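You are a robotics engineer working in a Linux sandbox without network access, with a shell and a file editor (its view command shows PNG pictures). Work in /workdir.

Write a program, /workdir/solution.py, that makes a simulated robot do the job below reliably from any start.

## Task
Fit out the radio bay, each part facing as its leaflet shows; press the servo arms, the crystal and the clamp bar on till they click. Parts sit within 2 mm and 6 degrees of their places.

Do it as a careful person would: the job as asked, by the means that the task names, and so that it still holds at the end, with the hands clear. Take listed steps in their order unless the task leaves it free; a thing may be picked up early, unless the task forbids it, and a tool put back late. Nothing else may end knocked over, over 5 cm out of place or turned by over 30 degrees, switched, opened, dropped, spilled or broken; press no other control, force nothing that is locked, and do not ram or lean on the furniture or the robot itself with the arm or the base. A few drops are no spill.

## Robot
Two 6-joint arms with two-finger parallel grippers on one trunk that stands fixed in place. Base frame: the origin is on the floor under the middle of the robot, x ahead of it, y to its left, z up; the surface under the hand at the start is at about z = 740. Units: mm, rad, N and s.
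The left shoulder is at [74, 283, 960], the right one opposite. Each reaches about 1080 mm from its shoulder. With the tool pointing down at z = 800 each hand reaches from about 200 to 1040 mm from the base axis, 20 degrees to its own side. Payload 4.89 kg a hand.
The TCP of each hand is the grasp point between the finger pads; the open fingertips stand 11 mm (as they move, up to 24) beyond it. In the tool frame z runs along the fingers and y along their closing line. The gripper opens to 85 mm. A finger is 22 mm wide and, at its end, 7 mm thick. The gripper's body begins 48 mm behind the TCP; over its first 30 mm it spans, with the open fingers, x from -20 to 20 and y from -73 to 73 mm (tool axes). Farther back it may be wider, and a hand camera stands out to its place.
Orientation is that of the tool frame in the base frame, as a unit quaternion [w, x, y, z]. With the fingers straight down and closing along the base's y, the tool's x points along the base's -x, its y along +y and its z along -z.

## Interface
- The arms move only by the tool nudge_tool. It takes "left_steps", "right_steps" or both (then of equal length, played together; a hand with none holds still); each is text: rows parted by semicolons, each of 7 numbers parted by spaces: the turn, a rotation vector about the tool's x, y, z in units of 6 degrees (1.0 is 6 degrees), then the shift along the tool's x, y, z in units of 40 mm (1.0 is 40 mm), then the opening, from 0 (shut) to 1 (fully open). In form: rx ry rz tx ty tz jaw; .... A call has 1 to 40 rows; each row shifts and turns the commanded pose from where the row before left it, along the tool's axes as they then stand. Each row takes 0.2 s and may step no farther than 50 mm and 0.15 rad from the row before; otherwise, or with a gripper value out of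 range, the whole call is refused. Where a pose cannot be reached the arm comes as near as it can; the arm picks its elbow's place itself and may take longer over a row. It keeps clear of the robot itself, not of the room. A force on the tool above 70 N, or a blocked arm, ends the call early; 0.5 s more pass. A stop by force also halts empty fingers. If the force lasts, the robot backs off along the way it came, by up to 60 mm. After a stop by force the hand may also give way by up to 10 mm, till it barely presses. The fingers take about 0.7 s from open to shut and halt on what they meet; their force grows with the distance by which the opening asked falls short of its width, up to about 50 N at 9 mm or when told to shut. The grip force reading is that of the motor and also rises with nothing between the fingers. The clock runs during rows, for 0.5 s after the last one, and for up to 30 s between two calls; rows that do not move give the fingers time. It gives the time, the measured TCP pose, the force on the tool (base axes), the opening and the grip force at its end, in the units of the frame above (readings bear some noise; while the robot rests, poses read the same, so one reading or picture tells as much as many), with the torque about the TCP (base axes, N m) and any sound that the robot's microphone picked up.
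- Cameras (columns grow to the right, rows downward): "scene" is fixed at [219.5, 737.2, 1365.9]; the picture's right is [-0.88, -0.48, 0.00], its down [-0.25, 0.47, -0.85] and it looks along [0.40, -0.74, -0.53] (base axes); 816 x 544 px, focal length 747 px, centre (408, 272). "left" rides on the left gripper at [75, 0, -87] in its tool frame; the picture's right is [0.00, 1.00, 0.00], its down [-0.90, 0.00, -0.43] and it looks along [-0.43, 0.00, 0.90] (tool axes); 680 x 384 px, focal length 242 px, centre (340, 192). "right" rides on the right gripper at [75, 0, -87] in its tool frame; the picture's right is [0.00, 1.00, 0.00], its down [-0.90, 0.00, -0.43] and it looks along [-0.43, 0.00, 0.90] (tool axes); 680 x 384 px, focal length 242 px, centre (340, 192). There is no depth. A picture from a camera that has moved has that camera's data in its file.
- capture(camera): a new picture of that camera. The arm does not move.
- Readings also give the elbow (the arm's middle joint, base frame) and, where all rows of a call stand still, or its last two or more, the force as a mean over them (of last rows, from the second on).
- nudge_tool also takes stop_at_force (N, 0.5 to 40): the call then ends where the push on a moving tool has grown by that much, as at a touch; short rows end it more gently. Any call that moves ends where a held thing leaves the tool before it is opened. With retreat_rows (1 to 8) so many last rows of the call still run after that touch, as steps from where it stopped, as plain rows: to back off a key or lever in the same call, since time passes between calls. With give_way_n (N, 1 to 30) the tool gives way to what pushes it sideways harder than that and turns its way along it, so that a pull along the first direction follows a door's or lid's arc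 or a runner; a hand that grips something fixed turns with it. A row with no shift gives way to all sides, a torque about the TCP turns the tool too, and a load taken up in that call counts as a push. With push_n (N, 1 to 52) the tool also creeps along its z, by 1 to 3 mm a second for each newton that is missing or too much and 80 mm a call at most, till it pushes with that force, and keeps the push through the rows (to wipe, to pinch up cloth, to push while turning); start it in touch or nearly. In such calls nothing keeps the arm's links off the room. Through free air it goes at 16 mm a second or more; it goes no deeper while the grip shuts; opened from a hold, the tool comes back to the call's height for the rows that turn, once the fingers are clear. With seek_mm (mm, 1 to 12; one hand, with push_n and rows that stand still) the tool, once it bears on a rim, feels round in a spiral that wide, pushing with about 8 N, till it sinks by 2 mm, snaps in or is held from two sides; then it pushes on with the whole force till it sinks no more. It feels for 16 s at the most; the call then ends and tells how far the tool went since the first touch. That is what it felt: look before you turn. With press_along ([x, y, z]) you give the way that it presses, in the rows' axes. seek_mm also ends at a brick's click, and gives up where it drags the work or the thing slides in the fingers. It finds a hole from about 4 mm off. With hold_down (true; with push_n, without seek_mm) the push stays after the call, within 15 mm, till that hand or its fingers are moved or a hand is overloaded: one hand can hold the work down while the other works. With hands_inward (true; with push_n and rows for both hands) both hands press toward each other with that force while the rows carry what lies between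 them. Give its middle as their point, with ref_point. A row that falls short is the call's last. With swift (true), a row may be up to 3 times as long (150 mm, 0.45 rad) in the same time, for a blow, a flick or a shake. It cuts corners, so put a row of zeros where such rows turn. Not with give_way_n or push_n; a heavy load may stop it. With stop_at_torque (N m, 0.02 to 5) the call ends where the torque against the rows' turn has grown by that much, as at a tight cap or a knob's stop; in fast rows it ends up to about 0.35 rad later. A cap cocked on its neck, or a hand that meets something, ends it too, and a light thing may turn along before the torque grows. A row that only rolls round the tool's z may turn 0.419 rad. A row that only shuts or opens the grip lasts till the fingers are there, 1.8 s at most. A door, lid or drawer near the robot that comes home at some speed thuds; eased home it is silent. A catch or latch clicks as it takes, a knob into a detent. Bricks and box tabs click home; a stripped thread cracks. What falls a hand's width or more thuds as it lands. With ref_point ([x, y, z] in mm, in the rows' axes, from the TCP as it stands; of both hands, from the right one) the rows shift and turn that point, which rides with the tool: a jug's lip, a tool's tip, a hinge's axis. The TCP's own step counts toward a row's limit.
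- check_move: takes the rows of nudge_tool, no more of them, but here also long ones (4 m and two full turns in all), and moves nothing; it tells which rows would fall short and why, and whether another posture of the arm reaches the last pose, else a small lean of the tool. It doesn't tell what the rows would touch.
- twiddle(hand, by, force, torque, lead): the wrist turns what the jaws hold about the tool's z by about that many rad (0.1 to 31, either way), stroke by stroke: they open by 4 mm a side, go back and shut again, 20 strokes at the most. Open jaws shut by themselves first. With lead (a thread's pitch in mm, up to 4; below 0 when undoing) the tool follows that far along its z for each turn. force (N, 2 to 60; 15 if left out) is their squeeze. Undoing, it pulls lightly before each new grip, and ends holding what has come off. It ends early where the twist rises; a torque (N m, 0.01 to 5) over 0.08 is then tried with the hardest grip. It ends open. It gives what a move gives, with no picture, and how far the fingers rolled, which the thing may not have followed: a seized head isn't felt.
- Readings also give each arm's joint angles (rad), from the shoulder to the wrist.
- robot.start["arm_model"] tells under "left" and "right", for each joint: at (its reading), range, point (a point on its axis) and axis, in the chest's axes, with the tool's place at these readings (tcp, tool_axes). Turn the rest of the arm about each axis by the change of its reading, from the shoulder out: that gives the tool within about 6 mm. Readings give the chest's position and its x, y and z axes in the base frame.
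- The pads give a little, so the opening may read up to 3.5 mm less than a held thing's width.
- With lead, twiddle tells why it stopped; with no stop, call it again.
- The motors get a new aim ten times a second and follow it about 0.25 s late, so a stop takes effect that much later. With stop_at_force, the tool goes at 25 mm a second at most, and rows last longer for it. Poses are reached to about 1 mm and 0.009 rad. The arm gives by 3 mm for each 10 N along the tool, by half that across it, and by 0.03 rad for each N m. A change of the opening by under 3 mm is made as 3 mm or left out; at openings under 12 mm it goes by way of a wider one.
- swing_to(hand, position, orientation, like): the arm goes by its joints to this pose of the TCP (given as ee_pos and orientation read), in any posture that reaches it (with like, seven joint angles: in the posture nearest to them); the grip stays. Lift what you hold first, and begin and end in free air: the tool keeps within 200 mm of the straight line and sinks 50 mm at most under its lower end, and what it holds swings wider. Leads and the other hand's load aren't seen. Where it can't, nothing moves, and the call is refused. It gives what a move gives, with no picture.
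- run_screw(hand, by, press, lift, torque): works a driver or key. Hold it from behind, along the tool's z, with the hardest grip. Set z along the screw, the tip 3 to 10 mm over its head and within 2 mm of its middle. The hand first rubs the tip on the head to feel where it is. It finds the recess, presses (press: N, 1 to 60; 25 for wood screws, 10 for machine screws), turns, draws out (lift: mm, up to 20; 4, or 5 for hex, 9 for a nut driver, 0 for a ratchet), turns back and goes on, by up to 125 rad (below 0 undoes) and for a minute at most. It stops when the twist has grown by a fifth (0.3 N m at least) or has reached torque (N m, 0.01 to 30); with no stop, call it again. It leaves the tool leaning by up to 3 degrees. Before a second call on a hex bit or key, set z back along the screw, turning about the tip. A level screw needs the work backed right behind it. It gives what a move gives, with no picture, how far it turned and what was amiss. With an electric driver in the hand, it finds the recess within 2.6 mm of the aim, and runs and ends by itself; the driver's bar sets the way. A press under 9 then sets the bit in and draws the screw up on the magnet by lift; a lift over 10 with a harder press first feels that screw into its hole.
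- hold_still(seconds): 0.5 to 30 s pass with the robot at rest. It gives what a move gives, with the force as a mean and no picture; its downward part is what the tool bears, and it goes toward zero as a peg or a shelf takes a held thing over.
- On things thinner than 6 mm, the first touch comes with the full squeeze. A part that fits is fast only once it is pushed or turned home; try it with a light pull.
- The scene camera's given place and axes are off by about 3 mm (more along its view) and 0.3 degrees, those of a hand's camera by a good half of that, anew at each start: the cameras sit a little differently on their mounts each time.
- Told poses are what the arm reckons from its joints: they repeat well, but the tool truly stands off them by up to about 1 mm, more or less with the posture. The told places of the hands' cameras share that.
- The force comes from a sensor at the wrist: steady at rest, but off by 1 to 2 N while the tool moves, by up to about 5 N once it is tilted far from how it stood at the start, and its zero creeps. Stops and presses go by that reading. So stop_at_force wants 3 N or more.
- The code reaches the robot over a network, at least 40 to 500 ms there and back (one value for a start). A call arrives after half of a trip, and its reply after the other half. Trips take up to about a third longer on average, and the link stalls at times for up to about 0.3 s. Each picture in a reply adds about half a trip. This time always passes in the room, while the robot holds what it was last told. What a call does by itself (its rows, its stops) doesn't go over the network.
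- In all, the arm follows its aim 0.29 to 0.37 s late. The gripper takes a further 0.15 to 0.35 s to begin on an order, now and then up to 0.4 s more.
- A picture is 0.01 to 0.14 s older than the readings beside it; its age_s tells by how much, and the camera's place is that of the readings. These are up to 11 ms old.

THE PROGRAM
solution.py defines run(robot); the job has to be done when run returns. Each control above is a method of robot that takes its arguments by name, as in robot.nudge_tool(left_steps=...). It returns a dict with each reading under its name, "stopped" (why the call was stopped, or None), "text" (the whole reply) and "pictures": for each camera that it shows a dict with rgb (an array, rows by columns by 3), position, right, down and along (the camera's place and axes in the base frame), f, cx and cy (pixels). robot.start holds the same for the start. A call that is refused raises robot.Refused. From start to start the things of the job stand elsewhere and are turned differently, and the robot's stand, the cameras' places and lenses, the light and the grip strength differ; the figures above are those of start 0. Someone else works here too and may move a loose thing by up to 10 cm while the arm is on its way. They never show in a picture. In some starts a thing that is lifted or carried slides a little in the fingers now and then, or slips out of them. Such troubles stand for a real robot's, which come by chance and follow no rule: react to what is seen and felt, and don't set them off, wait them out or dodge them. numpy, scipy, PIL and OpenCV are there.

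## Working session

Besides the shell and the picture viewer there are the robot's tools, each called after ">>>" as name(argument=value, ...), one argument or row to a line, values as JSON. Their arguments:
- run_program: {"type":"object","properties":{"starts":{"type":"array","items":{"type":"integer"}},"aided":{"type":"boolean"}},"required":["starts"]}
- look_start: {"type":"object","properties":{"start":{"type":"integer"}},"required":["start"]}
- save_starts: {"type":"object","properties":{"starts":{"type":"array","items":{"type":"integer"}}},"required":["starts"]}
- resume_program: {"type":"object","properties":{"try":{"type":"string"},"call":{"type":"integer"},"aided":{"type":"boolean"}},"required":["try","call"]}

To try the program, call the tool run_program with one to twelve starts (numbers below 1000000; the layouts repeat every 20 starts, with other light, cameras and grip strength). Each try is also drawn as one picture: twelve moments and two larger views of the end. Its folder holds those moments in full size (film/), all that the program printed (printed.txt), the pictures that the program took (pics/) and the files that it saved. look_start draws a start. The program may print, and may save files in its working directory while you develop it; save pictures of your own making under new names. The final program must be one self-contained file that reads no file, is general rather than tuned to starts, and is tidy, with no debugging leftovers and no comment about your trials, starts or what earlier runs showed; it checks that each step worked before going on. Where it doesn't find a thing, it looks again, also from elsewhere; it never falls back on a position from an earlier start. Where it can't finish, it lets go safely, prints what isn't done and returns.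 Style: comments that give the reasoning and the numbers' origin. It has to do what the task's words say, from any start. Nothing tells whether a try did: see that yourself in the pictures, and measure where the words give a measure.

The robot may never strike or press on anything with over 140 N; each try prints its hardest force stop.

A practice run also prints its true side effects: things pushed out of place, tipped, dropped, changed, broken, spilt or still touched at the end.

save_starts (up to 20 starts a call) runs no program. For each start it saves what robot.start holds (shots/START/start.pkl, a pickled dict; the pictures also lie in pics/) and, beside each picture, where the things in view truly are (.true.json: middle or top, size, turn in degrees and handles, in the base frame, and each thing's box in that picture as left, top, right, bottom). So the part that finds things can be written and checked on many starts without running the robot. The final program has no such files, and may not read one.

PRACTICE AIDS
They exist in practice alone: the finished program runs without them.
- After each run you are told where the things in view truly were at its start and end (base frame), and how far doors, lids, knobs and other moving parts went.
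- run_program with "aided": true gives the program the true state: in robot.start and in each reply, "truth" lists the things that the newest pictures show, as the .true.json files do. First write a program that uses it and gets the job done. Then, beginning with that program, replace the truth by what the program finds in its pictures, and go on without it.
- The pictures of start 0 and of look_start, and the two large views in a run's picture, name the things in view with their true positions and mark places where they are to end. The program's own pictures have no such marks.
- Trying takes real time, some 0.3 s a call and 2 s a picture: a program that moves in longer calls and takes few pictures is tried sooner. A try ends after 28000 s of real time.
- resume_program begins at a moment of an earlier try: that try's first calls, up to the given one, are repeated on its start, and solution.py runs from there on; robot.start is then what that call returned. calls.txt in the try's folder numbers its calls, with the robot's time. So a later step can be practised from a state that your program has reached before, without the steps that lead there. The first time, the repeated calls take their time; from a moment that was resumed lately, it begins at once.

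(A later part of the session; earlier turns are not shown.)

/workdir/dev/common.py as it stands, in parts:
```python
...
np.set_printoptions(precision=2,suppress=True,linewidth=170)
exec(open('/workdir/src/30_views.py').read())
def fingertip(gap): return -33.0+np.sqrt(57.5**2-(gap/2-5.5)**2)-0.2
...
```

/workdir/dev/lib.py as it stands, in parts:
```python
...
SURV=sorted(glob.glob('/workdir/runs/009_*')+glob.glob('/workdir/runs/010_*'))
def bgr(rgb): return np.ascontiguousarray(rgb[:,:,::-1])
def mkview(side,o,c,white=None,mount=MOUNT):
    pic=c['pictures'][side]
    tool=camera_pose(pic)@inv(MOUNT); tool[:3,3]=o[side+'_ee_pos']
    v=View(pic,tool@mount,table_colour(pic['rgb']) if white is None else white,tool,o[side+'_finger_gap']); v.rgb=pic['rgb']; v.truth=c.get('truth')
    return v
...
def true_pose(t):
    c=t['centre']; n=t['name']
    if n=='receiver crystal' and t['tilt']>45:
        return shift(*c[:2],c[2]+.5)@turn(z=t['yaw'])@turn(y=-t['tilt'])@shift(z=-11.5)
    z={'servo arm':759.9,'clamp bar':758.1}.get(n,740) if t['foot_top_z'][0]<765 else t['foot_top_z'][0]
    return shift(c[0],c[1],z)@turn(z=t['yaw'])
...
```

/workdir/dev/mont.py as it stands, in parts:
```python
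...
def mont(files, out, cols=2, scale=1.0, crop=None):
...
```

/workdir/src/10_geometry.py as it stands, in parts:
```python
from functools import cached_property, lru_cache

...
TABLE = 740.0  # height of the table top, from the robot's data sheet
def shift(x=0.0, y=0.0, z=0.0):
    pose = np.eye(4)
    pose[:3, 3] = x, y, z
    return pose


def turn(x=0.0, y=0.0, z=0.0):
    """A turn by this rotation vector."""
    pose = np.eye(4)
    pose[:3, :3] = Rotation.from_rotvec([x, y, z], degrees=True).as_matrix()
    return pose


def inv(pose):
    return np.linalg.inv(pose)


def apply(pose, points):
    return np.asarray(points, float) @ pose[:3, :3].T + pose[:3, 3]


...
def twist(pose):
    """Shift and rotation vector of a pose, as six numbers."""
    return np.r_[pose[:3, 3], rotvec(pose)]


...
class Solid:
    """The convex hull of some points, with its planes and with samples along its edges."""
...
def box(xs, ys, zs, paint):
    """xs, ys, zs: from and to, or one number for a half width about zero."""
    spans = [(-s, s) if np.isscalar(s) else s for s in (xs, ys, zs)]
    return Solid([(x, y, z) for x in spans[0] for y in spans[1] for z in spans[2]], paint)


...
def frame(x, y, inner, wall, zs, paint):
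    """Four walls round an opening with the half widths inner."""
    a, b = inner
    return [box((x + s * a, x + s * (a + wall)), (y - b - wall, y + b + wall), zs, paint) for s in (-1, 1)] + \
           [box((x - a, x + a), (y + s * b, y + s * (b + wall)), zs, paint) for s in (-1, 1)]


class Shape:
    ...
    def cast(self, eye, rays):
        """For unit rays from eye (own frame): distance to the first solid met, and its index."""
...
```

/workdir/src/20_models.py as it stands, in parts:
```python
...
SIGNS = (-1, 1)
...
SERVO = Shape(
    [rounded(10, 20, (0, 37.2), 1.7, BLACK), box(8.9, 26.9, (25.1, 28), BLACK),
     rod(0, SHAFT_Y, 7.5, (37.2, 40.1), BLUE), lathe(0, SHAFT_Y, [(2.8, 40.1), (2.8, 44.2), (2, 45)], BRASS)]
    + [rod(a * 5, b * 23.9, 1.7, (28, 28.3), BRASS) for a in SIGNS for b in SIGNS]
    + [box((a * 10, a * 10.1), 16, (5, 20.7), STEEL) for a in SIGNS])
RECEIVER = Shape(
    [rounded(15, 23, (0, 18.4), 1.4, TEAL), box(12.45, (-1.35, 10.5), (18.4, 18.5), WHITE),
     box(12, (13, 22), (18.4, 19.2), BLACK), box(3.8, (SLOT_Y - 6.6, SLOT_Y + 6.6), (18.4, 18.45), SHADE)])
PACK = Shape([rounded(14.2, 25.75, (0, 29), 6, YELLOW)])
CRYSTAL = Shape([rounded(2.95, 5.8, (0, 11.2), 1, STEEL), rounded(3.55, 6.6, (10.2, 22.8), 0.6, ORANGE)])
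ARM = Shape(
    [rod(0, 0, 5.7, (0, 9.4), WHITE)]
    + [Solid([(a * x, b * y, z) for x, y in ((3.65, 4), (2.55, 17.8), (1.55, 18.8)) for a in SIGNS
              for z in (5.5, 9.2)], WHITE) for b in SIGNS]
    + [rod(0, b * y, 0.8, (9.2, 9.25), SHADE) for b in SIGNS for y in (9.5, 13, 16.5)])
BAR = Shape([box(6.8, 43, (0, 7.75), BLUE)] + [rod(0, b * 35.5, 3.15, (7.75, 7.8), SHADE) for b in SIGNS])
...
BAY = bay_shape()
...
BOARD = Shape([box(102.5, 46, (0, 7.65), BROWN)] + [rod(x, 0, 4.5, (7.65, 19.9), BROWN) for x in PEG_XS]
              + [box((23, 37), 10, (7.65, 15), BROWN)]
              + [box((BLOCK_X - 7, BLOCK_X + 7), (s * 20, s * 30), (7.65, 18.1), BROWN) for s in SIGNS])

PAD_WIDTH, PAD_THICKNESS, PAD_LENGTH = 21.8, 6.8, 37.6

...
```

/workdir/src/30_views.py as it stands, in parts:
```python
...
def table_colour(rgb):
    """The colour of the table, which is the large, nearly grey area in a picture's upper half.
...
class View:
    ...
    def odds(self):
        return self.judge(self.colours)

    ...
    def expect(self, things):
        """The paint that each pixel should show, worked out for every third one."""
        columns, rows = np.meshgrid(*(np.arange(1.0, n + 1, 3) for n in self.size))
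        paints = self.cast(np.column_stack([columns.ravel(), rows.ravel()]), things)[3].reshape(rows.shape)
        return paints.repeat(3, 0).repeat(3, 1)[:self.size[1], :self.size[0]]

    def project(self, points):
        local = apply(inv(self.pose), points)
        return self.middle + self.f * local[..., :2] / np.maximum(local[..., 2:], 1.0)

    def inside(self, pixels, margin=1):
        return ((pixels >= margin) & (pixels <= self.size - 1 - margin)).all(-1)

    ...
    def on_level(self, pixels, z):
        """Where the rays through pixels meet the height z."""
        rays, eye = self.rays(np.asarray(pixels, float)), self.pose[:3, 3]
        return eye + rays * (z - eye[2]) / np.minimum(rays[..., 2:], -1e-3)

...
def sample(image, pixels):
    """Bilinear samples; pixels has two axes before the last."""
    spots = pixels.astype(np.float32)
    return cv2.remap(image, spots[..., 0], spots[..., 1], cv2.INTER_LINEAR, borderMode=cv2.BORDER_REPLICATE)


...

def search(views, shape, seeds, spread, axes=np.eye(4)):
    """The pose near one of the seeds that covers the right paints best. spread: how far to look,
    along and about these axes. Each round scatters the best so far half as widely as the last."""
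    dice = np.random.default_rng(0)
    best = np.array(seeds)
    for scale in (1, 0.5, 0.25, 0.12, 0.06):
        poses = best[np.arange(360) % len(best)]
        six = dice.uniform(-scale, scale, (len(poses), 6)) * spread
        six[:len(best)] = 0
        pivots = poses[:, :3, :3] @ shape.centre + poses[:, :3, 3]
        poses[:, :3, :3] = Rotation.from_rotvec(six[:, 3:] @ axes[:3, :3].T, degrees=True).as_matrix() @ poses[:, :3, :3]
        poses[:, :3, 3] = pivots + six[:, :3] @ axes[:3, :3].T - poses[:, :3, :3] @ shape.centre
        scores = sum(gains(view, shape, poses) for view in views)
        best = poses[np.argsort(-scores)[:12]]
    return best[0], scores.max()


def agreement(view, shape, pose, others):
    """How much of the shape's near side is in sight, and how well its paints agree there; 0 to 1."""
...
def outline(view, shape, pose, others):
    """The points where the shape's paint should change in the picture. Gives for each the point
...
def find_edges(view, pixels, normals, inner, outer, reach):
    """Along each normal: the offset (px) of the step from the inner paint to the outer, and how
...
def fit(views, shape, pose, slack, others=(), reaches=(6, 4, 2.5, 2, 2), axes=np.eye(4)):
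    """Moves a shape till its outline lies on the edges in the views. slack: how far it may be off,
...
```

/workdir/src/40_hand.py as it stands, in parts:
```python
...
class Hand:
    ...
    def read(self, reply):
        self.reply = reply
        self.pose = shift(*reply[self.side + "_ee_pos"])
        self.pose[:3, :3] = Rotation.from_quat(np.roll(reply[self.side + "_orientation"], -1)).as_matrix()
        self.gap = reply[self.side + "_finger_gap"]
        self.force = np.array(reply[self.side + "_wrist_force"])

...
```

```bash
cd /workdir && cat dev/expbase.py dev/exp4.py; cat dev/mont.py; cat dev/t6.py | head -40; ls shots/0 shots/0/pics; python -c "
import json;print(json.dumps(json.load(open('shots/0/pics/000_scene.true.json')),indent=0)[:2500])"
```

```text
import pickle
np.set_printoptions(precision=2,suppress=True,linewidth=170)
LOG=[]
def run(robot):
    try: run2(Ex(robot))
    finally: pickle.dump(LOG,open('log.pkl','wb'))
def tp(t,z=None): return shift(t['centre'][0],t['centre'][1],t['foot_top_z'][0] if z is None else z)@turn(z=t['yaw'])
def over(p,z): q=p.copy(); q[2,3]=z; return q
class Ex:
    def __init__(s,robot):
        s.robot=robot; s.L=s.h=Hand(robot,'left'); s.R=Hand(robot,'right'); s.T={}
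        for t in robot.start['truth']: s.T.setdefault(t['name'],[]).append(t)
        s.R.move(shift(450,-450,1050)@DOWN); h=s.h
        h.move(shift(500,200,950)@DOWN,3)
        v=s.look('pads')
        pose,share=fit([v],gripper(round(h.gap*2)/2),v.tool,[1.5,1.5,1.5,.01,.01,.01])
        print('pads',twist(inv(v.tool)@pose),share); h.mount=inv(pose)@v.pose
        bay=tp(s.T['radio bay'][0])
        s.travel(bay@shift(0,-40,170)@turn(z=90)@DOWN,910)
        v=s.look('bay'); b2,share=fit([v],BAY,bay,[2,2,2,.3,.3,2]); print('bay',twist(inv(bay)@b2),share); s.bay=b2
        s.placed=[]
    def look(s,name,**kw):
        h=s.h; c=s.robot.capture(camera=h.side); pic=c['pictures'][h.side]
        tool=camera_pose(pic)@inv(MOUNT); tool[:3,3]=h.pose[:3,3]
        LOG.append((name,h.reply,c,kw)); s.truth=c.get('truth')
        return View(pic,tool@h.mount,h.white,tool,h.gap)
    def say(s,n,goal=None):
        h=s.h;o=h.reply
        extra={k:v for k,v in o.items() if not k.startswith(('left','right','chest','stopped in')) and k not in('text','truth','pictures')}
        if extra['stopped']: extra['stopped']=extra['stopped'][:90]
        print('  ',n,h.pose[:3,3] if goal is None else twist(inv(goal)@h.pose),'F',h.force,'gap',h.gap,extra)
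    def sync(s):
        h=s.h
        if apart(h.aim,h.pose)[0]>.9: print('   sync',twist(inv(h.aim)@h.pose)); h.aim=h.aim.copy(); h.aim[:3,3]=h.pose[:3,3]
    def travel(s,goal,z=880):
        h=s.h
        h.move(over(h.aim,max(z,h.aim[2,3])))
        a=h.aim; j0=h.solve(a); j1=h.solve(over(goal,z))
        assert j1 is not None
        n=int(max(np.linalg.norm(over(goal,z)[:3,3]-a[:3,3])/40,np.degrees(np.abs(j1-j0).max())/6))+1
        ps=[]
        for k in range(1,n+1):
            p=h.chain(j0+(j1-j0)*k/n)[0]; p[:3,3]=a[:3,3]+(over(goal,z)[:3,3]-a[:3,3])*k/n; ps.append(p)
        ps[-1]=over(goal,z)
        h.follow(ps+between(ps[-1],goal),3); s.sync()
    def pick(s,name,shape,pose,width,tipz,flip=0,G=None):
        h=s.h
        if G is None: G=shift(0,0,tipz+fingertip(width))@turn(z=90+flip)@DOWN
        h.jaw=70; s.travel(pose@G@shift(z=-45))
        v=s.look(name+' before',pose=pose)
        p2,share=fit([v],shape,pose,[2,2,.3,.1,.1,3]); print(name,'seen',twist(inv(pose)@p2),share); pose=p2
        h.grip(width+12)
        h.move(pose@G,2,stop_at_force=8); s.say('down',pose@G)
        h.grip(0); s.say('shut')
        H=inv(h.pose)@pose; H[1,3]=0
        h.move(h.aim@shift(z=-25),2,step=10)
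        s.H=H; s.shape=shape; s.name=name; s.width=width
    def hover(s,target,clear):
        h=s.h;H=s.H
        s.travel(shift(z=clear+4)@s.bay@target@inv(H))
        v=s.look(s.name+' hover',H=H,bay=s.bay)
        held=v.tool@H
        p2,share=fit([v],s.shape,held,[1,1,.5,1,1,1],[(BAY,s.bay)]+s.placed,reaches=(4,2.5,2,2)); print('   held',twist(inv(held)@p2),share)
        b2,share=fit([v],BAY,s.bay,[2,2,2,.3,.3,1],s.placed+[(s.shape,p2)],reaches=(4,2.5,2,2)); print('   bay',twist(inv(s.bay)@b2),share)
        s.H=inv(v.tool)@p2; s.bay=b2
        return s.bay@target@inv(s.H)
    def probe(s,goal,clear,offs,depth=None):
        h=s.h
        for dx,dy in offs:
            g=shift(*(s.bay[:3,:3]@[dx,dy,0]))@goal
            h.move(shift(z=clear+3)@g,3); s.sync(); e=twist(inv(goal)@h.pose)[:2]
            h.move(shift(z=-3 if depth is None else depth)@g,step=3,stop_at_force=5); s.say('off %s at %s'%((dx,dy),e),goal)
            h.move(h.aim@shift(z=-(clear+3+twist(inv(goal)@h.pose)[2])),2); s.sync()
    def press(s,goal,forces):
        for f in forces:
            s.h.follow([],4,push_n=f); s.say('push %s'%f,goal)
            if 'click' in s.h.reply['text']: print([l for l in s.h.reply['text'].split('\n') if 'click' in l])
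    def leave(s,target):
        h=s.h
        h.grip(s.width+10); s.say('open')
        h.move(over(h.aim,h.aim[2,3]+50),3); s.sync(); h.grip(70)
        v=s.look(s.name+' after',bay=s.bay)
        want=s.bay@target
        p2,share=fit([v],s.shape,want,[2,2,4,2,2,3],[(BAY,s.bay)]+s.placed); print('   final',twist(inv(want)@p2),share)
        for t in s.truth:
            if t['name']==s.name: print('   truth',apply(inv(s.bay),t['centre']),t['yaw'],t['tilt'],t['foot_top_z'])
        s.placed.append((s.shape,p2)); return p2

import pickle
def run(robot):
    L=Hand(robot,'left'); R=Hand(robot,'right'); LOG=[]
    def look(h,name):
        c=robot.capture(camera=h.side); LOG.append((name,h.side,h.reply,c))
    for h,y in ((L,240),(R,-170)):
        h.move(shift(470,y,985)@DOWN,3); look(h,'A')
        h.move(shift(730,y,985)@DOWN,3); look(h,'B')
    for h,y in ((L,150),(R,-150)):
        h.move(shift(560,y,1000)@turn(y=-35)@DOWN,3); look(h,'C')
    T={}
    for t in robot.start['truth']+[t for l in LOG for t in l[3]['truth']]: T[t['name']]=t
    for h,o,names in ((L,R,('radio bay','small parts board','standard servo','receiver crystal')),(R,L,('radio bay','radio receiver','receiver pack','receiver crystal'))):
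        o.move(shift(450,450*o.sign,1050)@DOWN)
        for n in names:
            c=T[n]['centre']
            if c[1]*h.sign<-130 or c[0]>790: continue
            h.move(shift(c[0]-20,c[1],900)@DOWN)
            h.move(shift(c[0]-20,c[1],{'radio bay':880,'small parts board':850}.get(n,835))@DOWN,3); look(h,n)
            h.move(shift(c[0]-20,c[1],900)@DOWN)
    pickle.dump((robot.start,LOG),open('log.pkl','wb'))
import sys, cv2, numpy as np
def mont(files, out, cols=2, scale=1.0, crop=None):
    ims=[]
    for f in files:
        im=cv2.imread(f) if isinstance(f,str) else f
        if crop: im=im[crop[1]:crop[3],crop[0]:crop[2]]
        im=cv2.resize(im,None,fx=scale,fy=scale,interpolation=cv2.INTER_CUBIC if scale>1 else cv2.INTER_AREA)
        ims.append(im)
    h=max(i.shape[0] for i in ims); w=max(i.shape[1] for i in ims)
    rows=(len(ims)+cols-1)//cols
    M=np.zeros((rows*h,cols*w,3),np.uint8)
    for k,i in enumerate(ims):
        M[(k//cols)*h:(k//cols)*h+i.shape[0],(k%cols)*w:(k%cols)*w+i.shape[1]]=i
    cv2.imwrite(out,M)
exec(open('/workdir/dev/lib.py').read())
COL=np.array([PALETTE[p][0] for p in range(SHADE)]+[(255,0,255)]).astype(float); COL[WHITE]=255; COL[STEEL]=(120,120,160); COL=np.clip(COL*1.3,0,255).astype(np.uint8)
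ims=[]
for d in [x for x in SURV if x[-3:] in ('100','rt4','118')]:
    st,log=pickle.load(open(d+'/log.pkl','rb'))
    white={s:table_colour(c['pictures'][s]['rgb']) for n,s,o,c in log if n=='A'}; print(white)
    for i in (0,1,3,6):
        n,s,o,c=log[i]; v=mkview(s,o,c,white[s]); t=time.time(); od=v.odds[...,:SHADE]; t1=time.time()
        lab=np.where((od.max(-1)>.5)&v.clear,od.argmax(-1),SHADE); print(t1-t,time.time()-t1)
        ims.append(bgr(COL[lab]))
mont(ims,'dev/m1.png',3)
shots/0:
pics
start.pkl

shots/0/pics:
000_left.json
000_left.png
000_left.true.json
000_right.json
000_right.png
000_right.true.json
000_scene.json
000_scene.png
000_scene.true.json
{
"time_s": 0.0,
"things": [
{
"name": "radio bay",
"centre": [
734.0,
41.0,
781.0
],
"size": [
270.0,
120.0,
83.0
],
"yaw": -94.0,
"tilt": 0,
"foot_top_z": [
740.0,
823.0
],
"box": [
219,
251,
403,
392
]
},
{
"name": "standard servo",
"centre": [
649.0,
327.0,
762.0
],
"size": [
20.0,
54.0,
45.0
],
"yaw": 139.0,
"tilt": 0,
"foot_top_z": [
740.0,
785.0
],
"box": [
205,
449,
259,
494
]
},
{
"name": "standard servo",
"centre": [
723.0,
224.0,
762.0
],
"size": [
20.0,
54.0,
45.0
],
"yaw": 127.0,
"tilt": 0,
"foot_top_z": [
740.0,
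785.0
],
"box": [
215,
375,
261,
412
]
},
{
"name": "standard servo",
"centre": [
734.0,
358.0,
762.0
],
"size": [
20.0,
54.0,
45.0
],
"yaw": 69.0,
"tilt": 0,
"foot_top_z": [
740.0,
785.0
],
"box": [
134,
438,
172,
489
]
},
{
"name": "radio receiver",
"centre": [
768.0,
-197.0,
750.0
],
"size": [
30.0,
46.0,
20.0
],
"yaw": 164.0,
"tilt": 0,
"foot_top_z": [
740.0,
759.0
],
"box": [
364,
229,
395,
254
]
},
{
"name": "receiver pack",
"centre": [
594.0,
-80.0,
754.0
],
"size": [
29.0,
52.0,
29.0
],
"yaw": 112.0,
"tilt": 0,
"foot_top_z": [
740.0,
769.0
],
"box": [
425,
288,
461,
314
]
},
{
"name": "servo arm",
"centre": [
525.0,
161.0,
765.0
],
"size": [
12.0,
38.0,
10.0
],
"yaw": -75.0,
"tilt": 0,
"foot_top_z": [
760.0,
769.0
],
"box": [
391,
405,
423,
418
]
},
{
"name": "servo arm",
"centre": [
535.0,
127.0,
765.0
],
"size": [
12.0,
38.0,
10.0
],
"yaw": -75.0,
"tilt": 0,
"foot_top_z": [
760.0,
769.0
],
"box": [
398,
386,
429,
398
]
},
{
"name": "servo arm",
"centre": [
544.0,
93.0,
765.0
],
"size": [
12.0,
38.0,
10.0
],
"yaw": -75.0,
"tilt": 0,
"foot_top_z": [
760.0,
769.0
],
"box": [
404,
368,
435,
380
]
},
{
"name": "receiver crystal",
"centre": [
613.0,
234.0,
743.0
],
"size": [
7.0,
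14.0,
23.0
],
"yaw": 99.0,
"tilt": 90,
"foot_top_z": [
740.0,
747.0
],
"box": [
302,
429,
320,
448
]
},
{
"name": "clamp bar",
"centre": [
569.0,
1.0,
762.0
],
"size": [
14.0,
86.0,
8.0
],
"yaw": -75.0,
"tilt": 0,
"foot_top_z": [
758.0,
766.0
],
"box": [
402,
322,
466,
341
]
},
{
"name": "green scrap tray",
"centre": [
650.0,
-310.0,
757.0
],
"size": [
110.0,
280.0,
35.0
],
"yaw": -90.0,
"tilt": 0,
"foot_top_z": [
740.0,
775.0
],
"box": [
387,
187,
560,
266
]
},
{
"name": "spinner cone",
"centre": [
690.0,
-540.0,
894.0
],
"size": [
42.0,
42.0,
52.0
],
"yaw": -90.0,
"tilt": 0,
"foot_top_z": [
869.0,
920.0
],
"box": [
494,
90,
517,
121
]
},
{
"name": "broken propeller",
"centre": [
690.0,
-533.0,
859.0
],
"size": [
216.0,
23.0,
12.0
],
"yaw": -90.0,
"tilt"
```

View /workdir/start0/pics/000_scene.png

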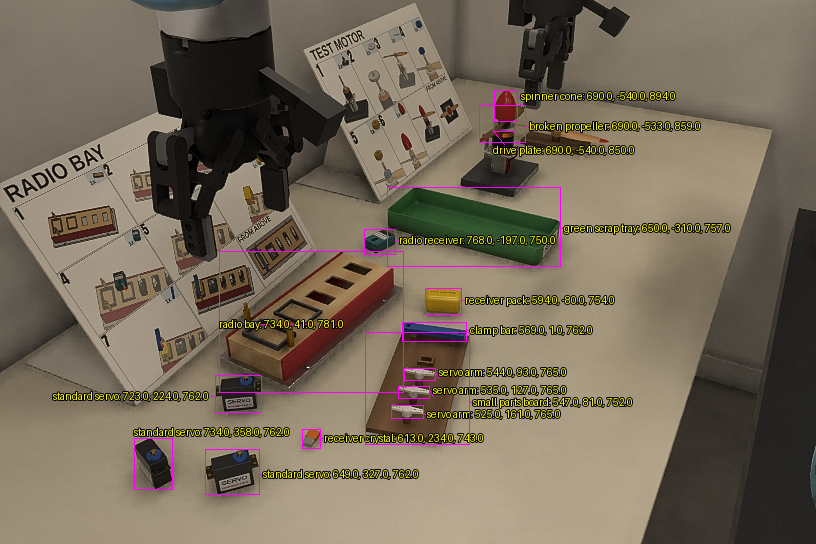

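```bash
cd /workdir && cat > dev/t7.py <<'E'
exec(open('/workdir/dev/lib.py').read())
ims=[]
for d in [x for x in SURV if x[-3:] in (sys.argv[1],)]:
    st,log=pickle.load(open(d+'/log.pkl','rb'))
    print([(n,s) for n,s,o,c in log])
    for i in range(6):
        n,s,o,c=log[i]; ims.append(bgr(c['pictures'][s]['rgb']))
mont(ims,'dev/m1.png',2)
E
python dev/t7.py 111
```

```text
[('A', 'left'), ('B', 'left'), ('A', 'right'), ('B', 'right'), ('C', 'left'), ('C', 'right'), ('radio bay', 'left'), ('small parts board', 'left'), ('standard servo', 'left'), ('receiver crystal', 'left'), ('radio bay', 'right'), ('radio receiver', 'right'), ('receiver pack', 'right'), ('receiver crystal', 'right')]
```

View /workdir/dev/m1.png

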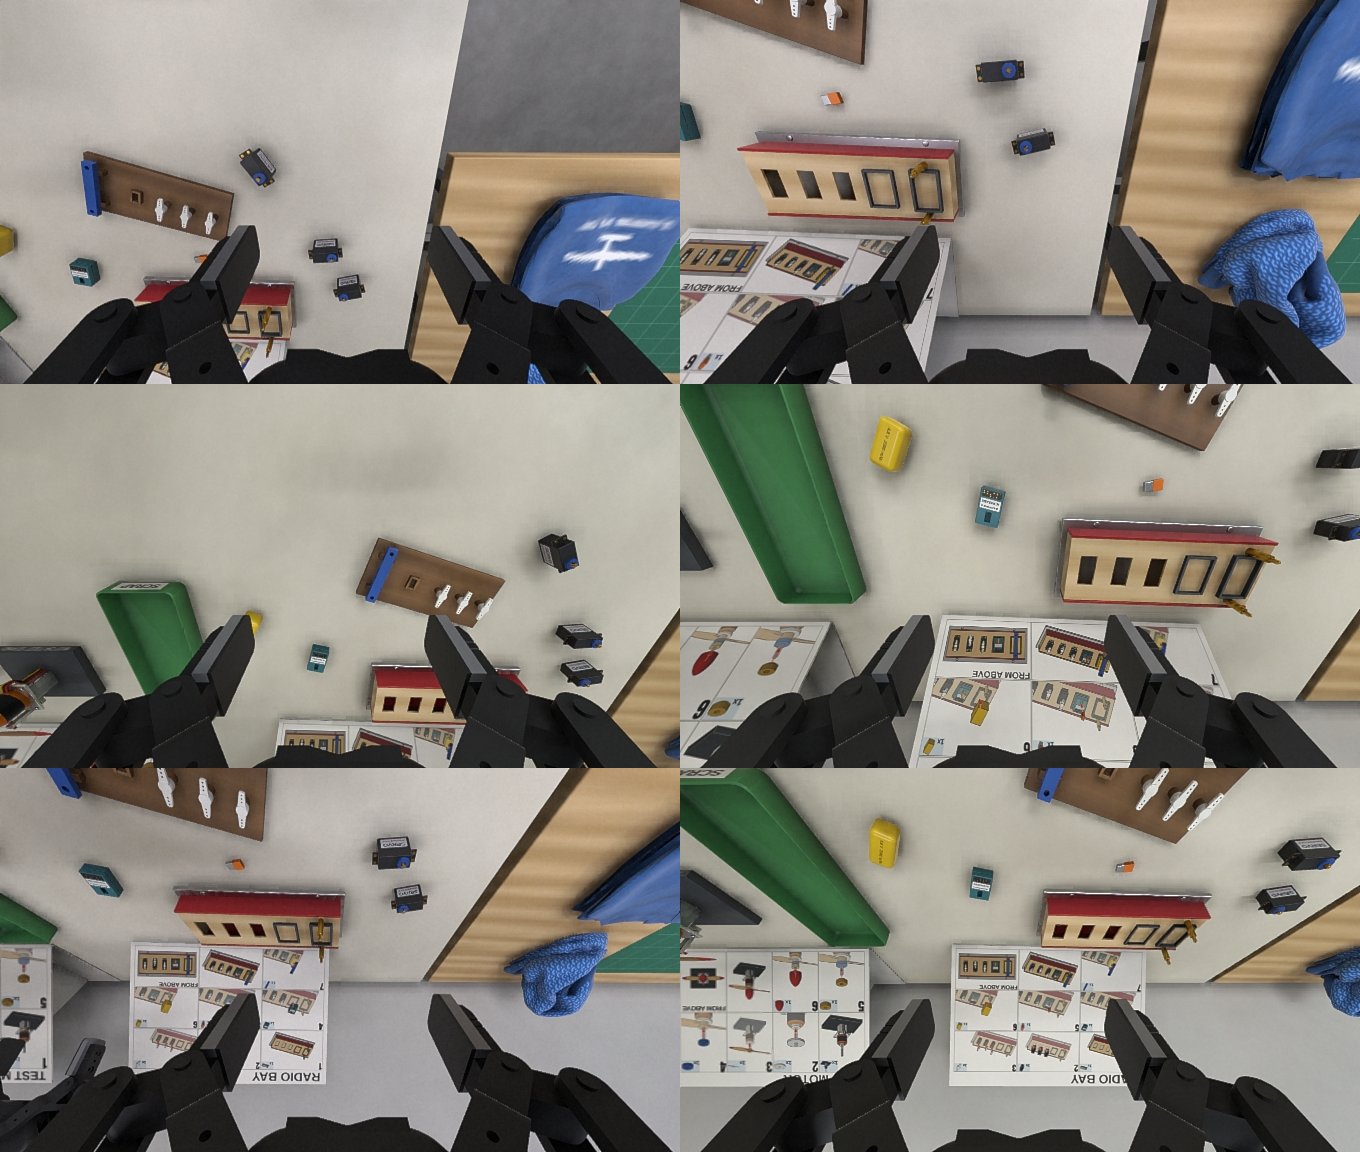

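```bash
cd /workdir && cat > dev/t8.py <<'E'
exec(open('/workdir/dev/lib.py').read())
for d in SURV:
    st,log=pickle.load(open(d+'/log.pkl','rb'))
    T={}
    for t in st['truth']+[t for l in log[:6] for t in l[3]['truth']]: T.setdefault(t['name'],{})[tuple(t['centre'])]=t
    if d==SURV[0]: print({k:len(v) for k,v in T.items()})
    out=d[-3:]
    for k in T:
        if 'leaf' in k or 'bay' in k or 'tray' in k or 'stand' == k[-5:]:
            for t in T[k].values(): out+=' | %s %s %s %s'%(k[-8:],t['centre'][:2],t['yaw'],t['size'] if d==SURV[0] else '')
    print(out)
E
python dev/t8.py
```

```text
{'radio bay': 1, 'standard servo': 3, 'radio receiver': 1, 'receiver pack': 1, 'servo arm': 3, 'receiver crystal': 1, 'clamp bar': 1, 'green scrap tray': 1, 'spinner cone': 1, 'broken propeller': 1, 'drive plate': 1, 'motor test stand': 1, 'small parts board': 1, 'leaflet': 1}
100 | adio bay [734.0, 41.0] -94.0 [270.0, 120.0, 83.0] | rap tray [650.0, -310.0] -90.0 [110.0, 280.0, 35.0] | st stand [690.0, -540.0] -90.0 [140.0, 110.0, 157.0] | leaflet [936.0, 83.0] -88.0 [420.0, 193.0, 265.0]
101 | adio bay [666.0, -92.0] -87.0  | rap tray [600.0, -460.0] -90.0  | leaflet [866.0, -22.0] -94.0 
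102 | adio bay [695.0, -6.0] -87.0  | rap tray [600.0, -360.0] -90.0  | leaflet [874.0, 19.0] -90.0 
103 | adio bay [657.0, 22.0] -88.0  | rap tray [600.0, -360.0] -90.0  | leaflet [881.0, 63.0] -91.0 
105 | adio bay [702.0, 72.0] -88.0  | rap tray [650.0, -310.0] -90.0  | leaflet [929.0, -3.0] -90.0  | st stand [690.0, -540.0] -90.0 
106 | adio bay [731.0, 123.0] -78.0  | rap tray [650.0, -260.0] -90.0  | leaflet [943.0, 126.0] -90.0 
107 | adio bay [770.0, 20.0] -90.0  | rap tray [700.0, -360.0] -90.0  | leaflet [984.0, 20.0] -90.0 
108 | adio bay [715.0, -70.0] -83.0  | rap tray [650.0, -460.0] -90.0  | leaflet [934.0, -80.0] -90.0 
109 | adio bay [690.0, 102.0] -89.0  | rap tray [600.0, -260.0] -90.0  | leaflet [886.0, 127.0] -88.0 
rt4 | adio bay [713.0, -64.0] -92.0  | rap tray [650.0, -460.0] -90.0  | leaflet [918.0, -80.0] -84.0 
110 | adio bay [694.0, 22.0] 86.0  | leaflet [916.0, 41.0] -92.0  | rap tray [650.0, -410.0] -90.0 
111 | adio bay [788.0, 19.0] -92.0  | rap tray [700.0, -460.0] -90.0  | leaflet [984.0, -90.0] -93.0 
112 | adio bay [647.0, -104.0] -93.0  | rap tray [600.0, -360.0] -90.0  | leaflet [874.0, -26.0] -86.0 
113 | adio bay [691.0, -54.0] -95.0  | rap tray [600.0, -410.0] -90.0  | leaflet [884.0, -30.0] -90.0  | st stand [640.0, -640.0] -90.0 
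114 | adio bay [692.0, 71.0] -96.0  | rap tray [600.0, -310.0] -90.0  | leaflet [885.0, 57.0] -91.0  | leaflet [889.0, -540.0] -90.0  | st stand [640.0, -540.0] -90.0 
115 | adio bay [657.0, 48.0] -91.0  | rap tray [600.0, -360.0] -90.0  | leaflet [888.0, -111.0] -89.0 
116 | adio bay [659.0, -33.0] 93.0  | rap tray [600.0, -360.0] -90.0  | leaflet [884.0, 20.0] -90.0 
117 | adio bay [729.0, 111.0] -84.0  | rap tray [650.0, -310.0] -90.0  | st stand [690.0, -540.0] -90.0  | leaflet [937.0, 72.0] -88.0 
118 | adio bay [705.0, 107.0] -90.0  | rap tray [600.0, -310.0] -90.0  | leaflet [890.0, 153.0] -90.0  | leaflet [889.0, -540.0] -90.0 
119 | adio bay [678.0, -94.0] -95.0  | rap tray [600.0, -460.0] -90.0  | st stand [640.0, -690.0] -90.0  | leaflet [889.0, -81.0] -89.0 
```

```bash
cd /workdir && cat > dev/t9.py <<'E'
exec(open('/workdir/dev/lib.py').read())
def find_leaflet(views):
    across, up = np.meshgrid(np.arange(-400.0, 480, 5), np.arange(10.0, 320, 5))
    face = np.stack([up * 193 / 328, across, up * 265 / 328], -1)
    details = []
    for view in views:
        level = np.log(view.colours.mean(-1) + 0.1)
        detail = cv2.GaussianBlur(level, (0, 0), 1.2) - cv2.GaussianBlur(level, (0, 0), 5)
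        details.append(np.pad((np.tanh(detail*15) * ndimage.binary_erosion(view.clear, iterations=8))[1:-1,1:-1],1).astype(np.float32))
    best = (-np.inf, None)
    for foot in np.arange(700, 960, 5):
        for yaw in np.arange(-8, 9, 2):
            pose = shift(foot, 0, TABLE) @ turn(z=yaw)
            ims = [sample(d, v.project(apply(pose, face))) for d, v in zip(details, views)]
            match = (sum(ims) ** 2 - sum(i*i for i in ims)).sum(0)
            windows = np.convolve(match, np.ones(84), "same")
            k = windows.argmax()
            if windows[k] > best[0]:
                best = windows[k], pose @ shift(y=across[0, k]), match
    return best
for d in SURV:
    st,log=pickle.load(open(d+'/log.pkl','rb'))
    white={s:table_colour(c['pictures'][s]['rgb']) for n,s,o,c in log if n=='A'}
    V=[mkview(s,o,c,white[s]) for n,s,o,c in log[:6]]
    t=[t for t in st['truth']+[t for l in log[:6] for t in l[3]['truth']] if t['name']=='leaflet' and t['centre'][1]>-300][0]
    T=shift(*t['centre'][:2],TABLE)@turn(z=t['yaw']+90)@shift(x=-96.5)
    t0=time.time()
    out=[]
    for vs in (V[4:6],[V[1],V[3],V[4],V[5]]):
        s,p,m=find_leaflet(vs); out.append('%6.0f %s'%(s,twist(inv(T)@p)[[0,1,5]]))
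    print(d[-3:],*out,'%.1f'%(time.time()-t0))
E
python dev/t9.py
```

```text
100   1778 [-15.12   0.7    2.  ]   6813 [-12.33   0.75   0.  ] 1.0
101   2382 [-20.75   3.85   0.  ]   8920 [-15.76   4.2    0.  ] 1.0
102   2247 [-17.5   1.    0. ]   9198 [-12.5   1.    0. ] 1.0
103   1896 [-4.52  0.24  1.  ]   8334 [-14.34  -9.94   1.  ] 1.0
105   2678 [-7.5  3.   0. ]   9960 [-12.5   3.    0. ] 1.1
106   2575 [-15.34 -16.07   2.  ]   8838 [-11.5 -11.    0. ] 1.0
107   2544 [ -2.5 -15.    0. ]   6576 [ -7.5 -10.    0. ] 1.0
108   2689 [ -7.5 -15.    0. ]   8852 [-7.5  5.   0. ] 1.0
109   2527 [ -8.87 -13.4    0.  ]   9178 [-8.87 -8.4   0.  ] 0.9
rt4   1916 [-17.46  -2.58  -0.  ]   7711 [-12.49   1.9   -0.  ] 1.0
110   2649 [-13.     5.15  -0.  ]  10192 [-13.     5.15  -0.  ] 1.0
111   2269 [-13.9  -20.55  -1.  ]   7256 [-10.58  -0.55   1.  ] 1.0
112   2390 [-20.4   -0.76  -0.  ]   8533 [-10.42  -1.46  -0.  ] 1.0
113   2445 [-12.5   0.    0. ]   9395 [-12.5   0.    0. ] 1.0
114   2593 [-18.53   0.99   1.  ]  10068 [-13.54   1.08   1.  ] 1.0
115   2318 [ -7.19 -22.11   1.  ]   8052 [-12.36 -12.03   1.  ] 1.0
116   2281 [-12.5 -20.    0. ]  10271 [-12.5 -10.    0. ] 1.0
117   2258 [-12.95   1.78   0.  ]   8564 [-12.95  -8.22   0.  ] 1.0
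118   2474 [-18.21 -18.08   2.  ]   9363 [-13.21 -18.08   2.  ] 1.0
119   2001 [-14.59  -2.01   1.  ]   7575 [-9.59 -2.1   1.  ] 1.0
```

```bash
cd /workdir && sed -e 's/up \* 193 \/ 328, across, up \* 265 \/ 328/up*np.cos(SL), across, up*np.sin(SL)/; s/np.arange(700, 960, 5)/np.arange(740, 920, 3)/' -e '/^for d in SURV/,$d' dev/t9.py > dev/t10.py && cat >> dev/t10.py <<'E'
for d in SURV[::3]:
    st,log=pickle.load(open(d+'/log.pkl','rb'))
    white={s:table_colour(c['pictures'][s]['rgb']) for n,s,o,c in log if n=='A'}
    V=[mkview(s,o,c,white[s]) for n,s,o,c in log[:6]]
    t=[t for t in st['truth']+[t for l in log[:6] for t in l[3]['truth']] if t['name']=='leaflet' and t['centre'][1]>-300][0]
    T=shift(*t['centre'][:2],TABLE)@turn(z=t['yaw']+90)@shift(x=-96.5)
    out=[]
    for sl in (52,55,58,61):
        SL=np.radians(sl)
        s,p,m=find_leaflet([V[1],V[3],V[4],V[5]]); out.append('%6.0f %s'%(s,twist(inv(T)@p)[[0,1,5]]))
    print(d[-3:],*out)
E
python dev/t10.py
```

```text
100   6468 [-15.33   0.85   0.  ]   7126 [-12.33 -14.25   0.  ]   7729 [-9.33 -9.35  0.  ]   7990 [-3.34 -9.56  0.  ]
103   7725 [-14.34  -9.94   1.  ]   9061 [-11.34  -9.88   1.  ]  10570 [-5.34 -9.78  1.  ]  10397 [-0.16  5.27 -1.  ]
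107   6538 [-9.5  0.   0. ]   6713 [ -3.5 -10.    0. ]   7177 [ -0.5 -10.    0. ]   6774 [2.5 5.  0. ]
rt4   7206 [-15.47   2.21  -0.  ]   8092 [-12.49   1.9   -0.  ]   9133 [-9.51  1.58 -0.  ]   9470 [-3.54  0.96 -0.  ]
112   7911 [-14.41  -1.18  -0.  ]   9374 [-11.42  -1.39  -0.  ]  10941 [-8.43  3.4  -0.  ]  11828 [-2.44  2.98 -0.  ]
115   7533 [-14.45  -6.99   1.  ]   8300 [-8.54 -2.1   1.  ]   9337 [ -5.37 -12.15   1.  ]   9247 [  0.63 -12.25   1.  ]
118   8457 [-16.56  -8.09   2.  ]   9733 [-13.21 -18.08   2.  ]  10932 [ -5.5 -13.    0. ]  11161 [ -2.5 -13.    0. ]
```

```bash
cd /workdir && python - <<'E'
s=open('src/20_models.py').read()
s=s.replace('''PAD_WIDTH, PAD_THICKNESS''','''TRAY = Shape([box(52, 137, (0, 2), GREEN)] + frame(0, 0, (52, 137), 3, (0, 35), GREEN))

# The leaflet on its easel, from the middle of its foot, with 20 mm to spare at the sides.
LEAFLET_WIDTH, LEAFLET_LENGTH, LEAFLET_SLOPE = 420, 305, 60
LEAFLET = Shape([Solid([(x, s * (LEAFLET_WIDTH / 2 + 20), z) for x, z in ((0, 0), (155, 268), (200, 0))
                        for s in SIGNS], VEIL)])

PAD_WIDTH, PAD_THICKNESS''')
open('src/20_models.py','w').write(s)
E
cat > src/35_finding.py <<'E'


# ------------------------------------------------------------------------------------------------
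# Finding things
# ------------------------------------------------------------------------------------------------

UPRIGHT, OVERTURNED = np.eye(4), turn(y=180)
ON_SIDE, ON_END = [turn(y=90), turn(y=-90)], [turn(x=90), turn(x=-90)]


@dataclass(eq=False)
class Kind:
    name: str
    shape: Shape
    keys: tuple  # the paints that give it away
    rests: tuple = (UPRIGHT,)  # the ways it can lie


KINDS = dict(
    bay=Kind("bay", BAY, (RED,)), board=Kind("board", BOARD, (BROWN,)), tray=Kind("tray", TRAY, (GREEN,)),
    servo=Kind("servo", SERVO, (BLUE, BLACK), (UPRIGHT, *ON_SIDE, *ON_END, OVERTURNED)),
    receiver=Kind("receiver", RECEIVER, (TEAL,), (UPRIGHT, *ON_SIDE, *ON_END, OVERTURNED)),
    pack=Kind("pack", PACK, (YELLOW,), (UPRIGHT, ON_END[0])),
    crystal=Kind("crystal", CRYSTAL, (ORANGE,), (ON_SIDE[0], UPRIGHT, ON_END[0], OVERTURNED)),
    arm=Kind("arm", ARM, (WHITE,), (UPRIGHT, OVERTURNED, ON_SIDE[0])),
    bar=Kind("bar", BAR, (BLUE,), (UPRIGHT, ON_SIDE[0])))


def middle(shape, pose):
    return apply(pose, shape.centre)


def laid(shape, rest, place, yaw):
    """The shape at rest with its middle over this place and its underside at that height."""
    pose = turn(z=yaw) @ rest
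    return shift(*(place - np.r_[middle(shape, pose)[:2], apply(pose, shape.corners)[:, 2].min()])) @ pose


def spun(shape, pose, angle):
    """The pose turned about the upright through the shape's middle."""
    pivot = middle(shape, pose)
    return shift(*pivot) @ turn(z=angle) @ shift(*-pivot) @ pose


def ground(place, things):
    """The height of what lies under a place: the table or one of the things."""
    eye, level = np.r_[place[:2], TABLE + 300], TABLE
    for shape, pose in things:
        level = max(level, eye[2] - shape.cast(apply(inv(pose), eye), -pose[2:3, :3])[0][0])
    return level


def nearby(things, shape, pose, reach=150):
    return [(s, p) for s, p in things
            if np.linalg.norm(middle(s, p) - middle(shape, pose)) < s.radius + shape.radius + reach]


def blobs(view, kind, things):
    """Patches of a kind's paints that the known things don't explain: place and area (mm2)."""
    expected = view.expect(things)
    for paint in kind.keys:
        explained = ndimage.binary_dilation((expected == paint) | (expected == VEIL) | ~view.clear, iterations=3)
        mask = cv2.morphologyEx(np.uint8((view.odds[..., paint] > 0.6) & ~explained), cv2.MORPH_OPEN, np.ones((2, 2)))
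        _, _, stats, centres = cv2.connectedComponentsWithStats(mask)
        for count, centre in zip(stats[1:, cv2.CC_STAT_AREA], centres[1:]):
            place = view.on_level(centre, TABLE + kind.shape.centre[2])
            area = count * (apply(inv(view.pose), place)[2] / view.f) ** 2
            if count >= 8 and 200 < place[0] < 1000 and abs(place[1]) < 600:
                yield place, area


def quality(views, shape, pose, things):
    """How well paints and outline both agree, 0 to 1, over the views that show the shape."""
    weights, marks = [0.05], [0.0]
    for view in views:
        seen, agree = agreement(view, shape, pose, things)
        if seen > 0.2:
            _, pixels, normals, inner, outer = outline(view, shape, pose, things)
            if len(pixels) > 10:
                miss, trust = find_edges(view, pixels, normals, inner, outer, 2.5)
                weights.append(seen ** 2)
                marks.append((agree, np.mean(trust * (np.abs(miss) < 1.5))))
    if len(marks) == 1: return np.zeros(2)
    marks[0]=(0,0)
    return np.average(marks, weights=weights, axis=0)


def locate(views, kind, place, things, spread):
    """The best pose of a kind within spread of a place, with its quality."""
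    shape = kind.shape
    views = [v for v in views if v.inside(v.project(place))]
    views = sorted(views, key=lambda v: np.linalg.norm(v.pose[:3, 3] - place))[:4]
    things = nearby(things, shape, shift(*place))
    floor = np.r_[place[:2], ground(place, [t for t in things if t[0] in (BAY, BOARD, TRAY)]) if len(kind.rests) > 1 else TABLE]
    trials = []
    for rest in kind.rests:
        seeds = [laid(shape, rest, floor, yaw) for yaw in range(0, 360, 30)]
        pose, gain = search(views, shape, seeds, [spread, spread, 0, 0, 0, 15])
        trials += [(pose, gain), search(views, shape, [spun(shape, pose, 180)], [8, 8, 0, 0, 0, 6], rounds=3)]
    trials.sort(key=lambda trial: -trial[1])
    results = []
    for pose, gain in trials[:3]:
        if gain > 0.7 * trials[0][1] > 0:
            pose, _ = fit(views, shape, pose, [4, 4, 0, 0, 0, 6], things, reaches=(4, 2.5, 2))
            results.append((pose, quality(views, shape, pose, things), gain))
    return results


def find_leaflet(views):
    """Sweeps a plane with the leaflet's slope through the room till the print on it falls in the
    same place in all views."""
    step = 5.0
    across, up = np.meshgrid(np.arange(-400, 480, step), np.arange(10, LEAFLET_LENGTH, step))
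    face = apply(turn(y=-LEAFLET_SLOPE), np.stack([up, across, 0 * up], -1))
    prints = []
    for view in views:
        level = np.log(view.colours.mean(-1) + 0.1)
        detail = cv2.GaussianBlur(level, (0, 0), 1.2) - cv2.GaussianBlur(level, (0, 0), 5)
        prints.append(np.tanh(15 * detail) * ndimage.binary_erosion(view.clear, iterations=8))
    best, found = 0.0, None
    for foot in np.arange(650, 1000, step):
        for yaw in range(-12, 13, 2):
            pose = shift(foot, 0, TABLE) @ turn(z=yaw)
            seen = np.array([sample(p, view.project(apply(pose, face))) for p, view in zip(prints, views)])
            match = (seen.sum(0) ** 2 - (seen ** 2).sum(0)).sum(0)
            windows = np.convolve(match, np.ones(int(LEAFLET_WIDTH / step)), "same")
            if windows.max() > best:
                best, found = windows.max(), pose @ shift(y=across[0, windows.argmax()])
    return found
E
sed -i 's/^from functools/from dataclasses import dataclass\nfrom functools/' src/10_geometry.py
python - <<'E'
s=open('/workdir/src/30_views.py').read()
s=s.replace("def search(views, shape, seeds, spread, axes=np.eye(4)):","def search(views, shape, seeds, spread, axes=np.eye(4), rounds=5):").replace("for scale in (1, 0.5, 0.25, 0.12, 0.06):","for scale in 0.5 ** np.arange(rounds):")
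open('/workdir/src/30_views.py','w').write(s)
E
cat > dev/t11.py <<'E'
exec(open('/workdir/dev/lib.py').read())
TN={'bay':'radio bay','board':'small parts board','tray':'green scrap tray','servo':'standard servo','receiver':'radio receiver','pack':'receiver pack','crystal':'receiver crystal','arm':'servo arm','bar':'clamp bar'}
for d in [x for x in SURV if x[-3:] in sys.argv[1:]]:
    st,log=pickle.load(open(d+'/log.pkl','rb'))
    white={s:table_colour(c['pictures'][s]['rgb']) for n,s,o,c in log if n=='A'}
    V=[mkview(s,o,c,white[s]) for n,s,o,c in log[:6]]
    TR={(t['name'],tuple(t['centre'])):t for t in st['truth']+[t for l in log[:6] for t in l[3]['truth']]}.values()
    things=[(LEAFLET,find_leaflet([V[1],V[3],V[4],V[5]]))]
    print(d)
    for name in ('bay','board','tray','bar','servo','receiver','pack','crystal','arm'):
        kind=KINDS[name]; t0=time.time()
        B=sorted([b for v in V for b in blobs(v,kind,things)],key=lambda b:-b[1])
        tr=[true_pose(t) for t in TR if t['name']==TN[name]]
        print(name,len(B),'%.1f'%(time.time()-t0),[(int(a),int(min(np.linalg.norm((middle(kind.shape,T)-p)[:2]) for T in tr))) for p,a in B][:25])
        for T in tr:
            t0=time.time()
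            for p,q,g in locate(V,kind,middle(kind.shape,T)+[5,-4,0],things,kind.shape.radius*.5): print('     ',twist(inv(T)@p),q,int(g),'%.1f'%(time.time()-t0))
        things+=[(kind.shape,T) for T in tr]
E
python dev/t11.py 111
```

```text
/workdir/runs/010_start111
bay 20 0.7 [(8023, 67), (7723, 64), (4433, 53), (3362, 103), (3350, 51), (2560, 119), (970, 50), (933, 50), (183, 99), (173, 99), (158, 54), (144, 54), (135, 124), (124, 9), (113, 10), (111, 53), (105, 10), (39, 583), (34, 582), (29, 132)]
      [-1.3  -0.23 -0.    0.   -0.   -0.46] [0.88 0.9 ] 35379 0.7
board 91 0.1 [(14415, 12), (13197, 7), (9173, 24), (9054, 27), (7647, 37), (7305, 45), (1768, 578), (1439, 577), (1240, 579), (875, 690), (792, 582), (703, 619), (571, 243), (480, 687), (473, 688), (417, 243), (385, 423), (381, 486), (355, 101), (354, 458), (299, 505), (267, 241), (260, 681), (236, 244), (233, 434)]
      [  -0.46   -0.35   -0.      0.     -0.   -179.36] [0.8  0.78] 24963 0.4
      [-0.47 -0.35 -0.   -0.   -0.    0.64] [0.8  0.77] 24151 0.4
tray 5 0.3 [(37208, 16), (29518, 47), (14817, 75), (6509, 108), (1373, 125)]
      [ 4.7   0.41  0.   -0.    0.    0.03] [0.94 0.68] 60452 0.4
      [  4.73   0.37   0.     0.    -0.   179.98] [0.93 0.67] 58496 0.4
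bar 33 0.1 [(1886, 18), (1517, 10), (835, 833), (694, 43), (637, 35), (340, 355), (315, 413), (281, 365), (280, 474), (275, 412), (261, 236), (257, 374), (250, 280), (250, 408), (250, 437), (249, 428), (236, 613), (235, 453), (220, 644), (110, 471), (107, 712), (44, 677), (44, 674), (33, 711), (33, 671)]
      [   9.68    1.08   -3.65  126.65    1.38 -126.65] [0.71 0.39] 938 0.3
      [ 2.01  1.24 -3.65 -0.97 90.    0.97] [0.7  0.47] 839 0.3
      [  8.74   5.06 -10.45   0.    -0.     0.65] [0.56 0.49] 663 0.3
servo 128 0.2 [(19560, 345), (11049, 345), (1618, 2), (1490, 2), (1458, 3), (1409, 3), (1243, 758), (1204, 3), (1052, 4), (1021, 16), (1018, 0), (958, 17), (946, 5), (870, 1), (841, 3), (796, 122), (743, 368), (700, 290), (684, 7), (625, 191), (581, 6), (557, 250), (515, 123), (512, 336), (510, 322)]
      [ 1.49 -1.55 -0.   -0.    0.    0.03] [0.81 0.87] 2312 1.3
      [-1.07  2.1  -0.   -0.    0.   -0.23] [0.81 0.92] 2754 1.3
      [-1.11  0.43 -0.   -0.   -0.    0.8 ] [0.82 0.88] 1525 0.7
receiver 9 0.2 [(1569, 5), (1518, 8), (1015, 16), (711, 15), (528, 16), (524, 15), (483, 24), (473, 23), (297, 15)]
      [ 0.05 -1.15  0.    0.    0.    0.42] [0.81 0.75] 1972 1.3
pack 4 0.2 [(2256, 1), (1968, 1), (720, 19), (179, 25)]
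      [ 1.32  0.8  -0.   -0.    0.   -0.5 ] [0.96 0.96] 2964 0.5
      [  1.32   0.8   -0.     0.     0.   179.5 ] [0.96 0.97] 2939 0.5
      [-13.46 -10.23  25.75  69.71  68.61  68.61] [0.83 0.53] 2191 0.5
crystal 4 0.2 [(226, 13), (199, 14), (190, 4), (187, 6)]
      [   0.05   -0.2     0.37   -0.      3.09 -179.97] [0.87 0.73] 590 0.9
arm 112 0.2 [(9256, 266), (582, 150), (468, 25), (385, 16), (362, 15), (355, 27), (352, 18), (331, 12), (331, 421), (329, 13), (309, 13), (302, 15), (285, 19), (277, 16), (258, 21), (242, 18), (233, 20), (188, 13), (185, 394), (175, 636), (169, 359), (164, 620), (157, 366), (142, 18), (124, 389)]
```

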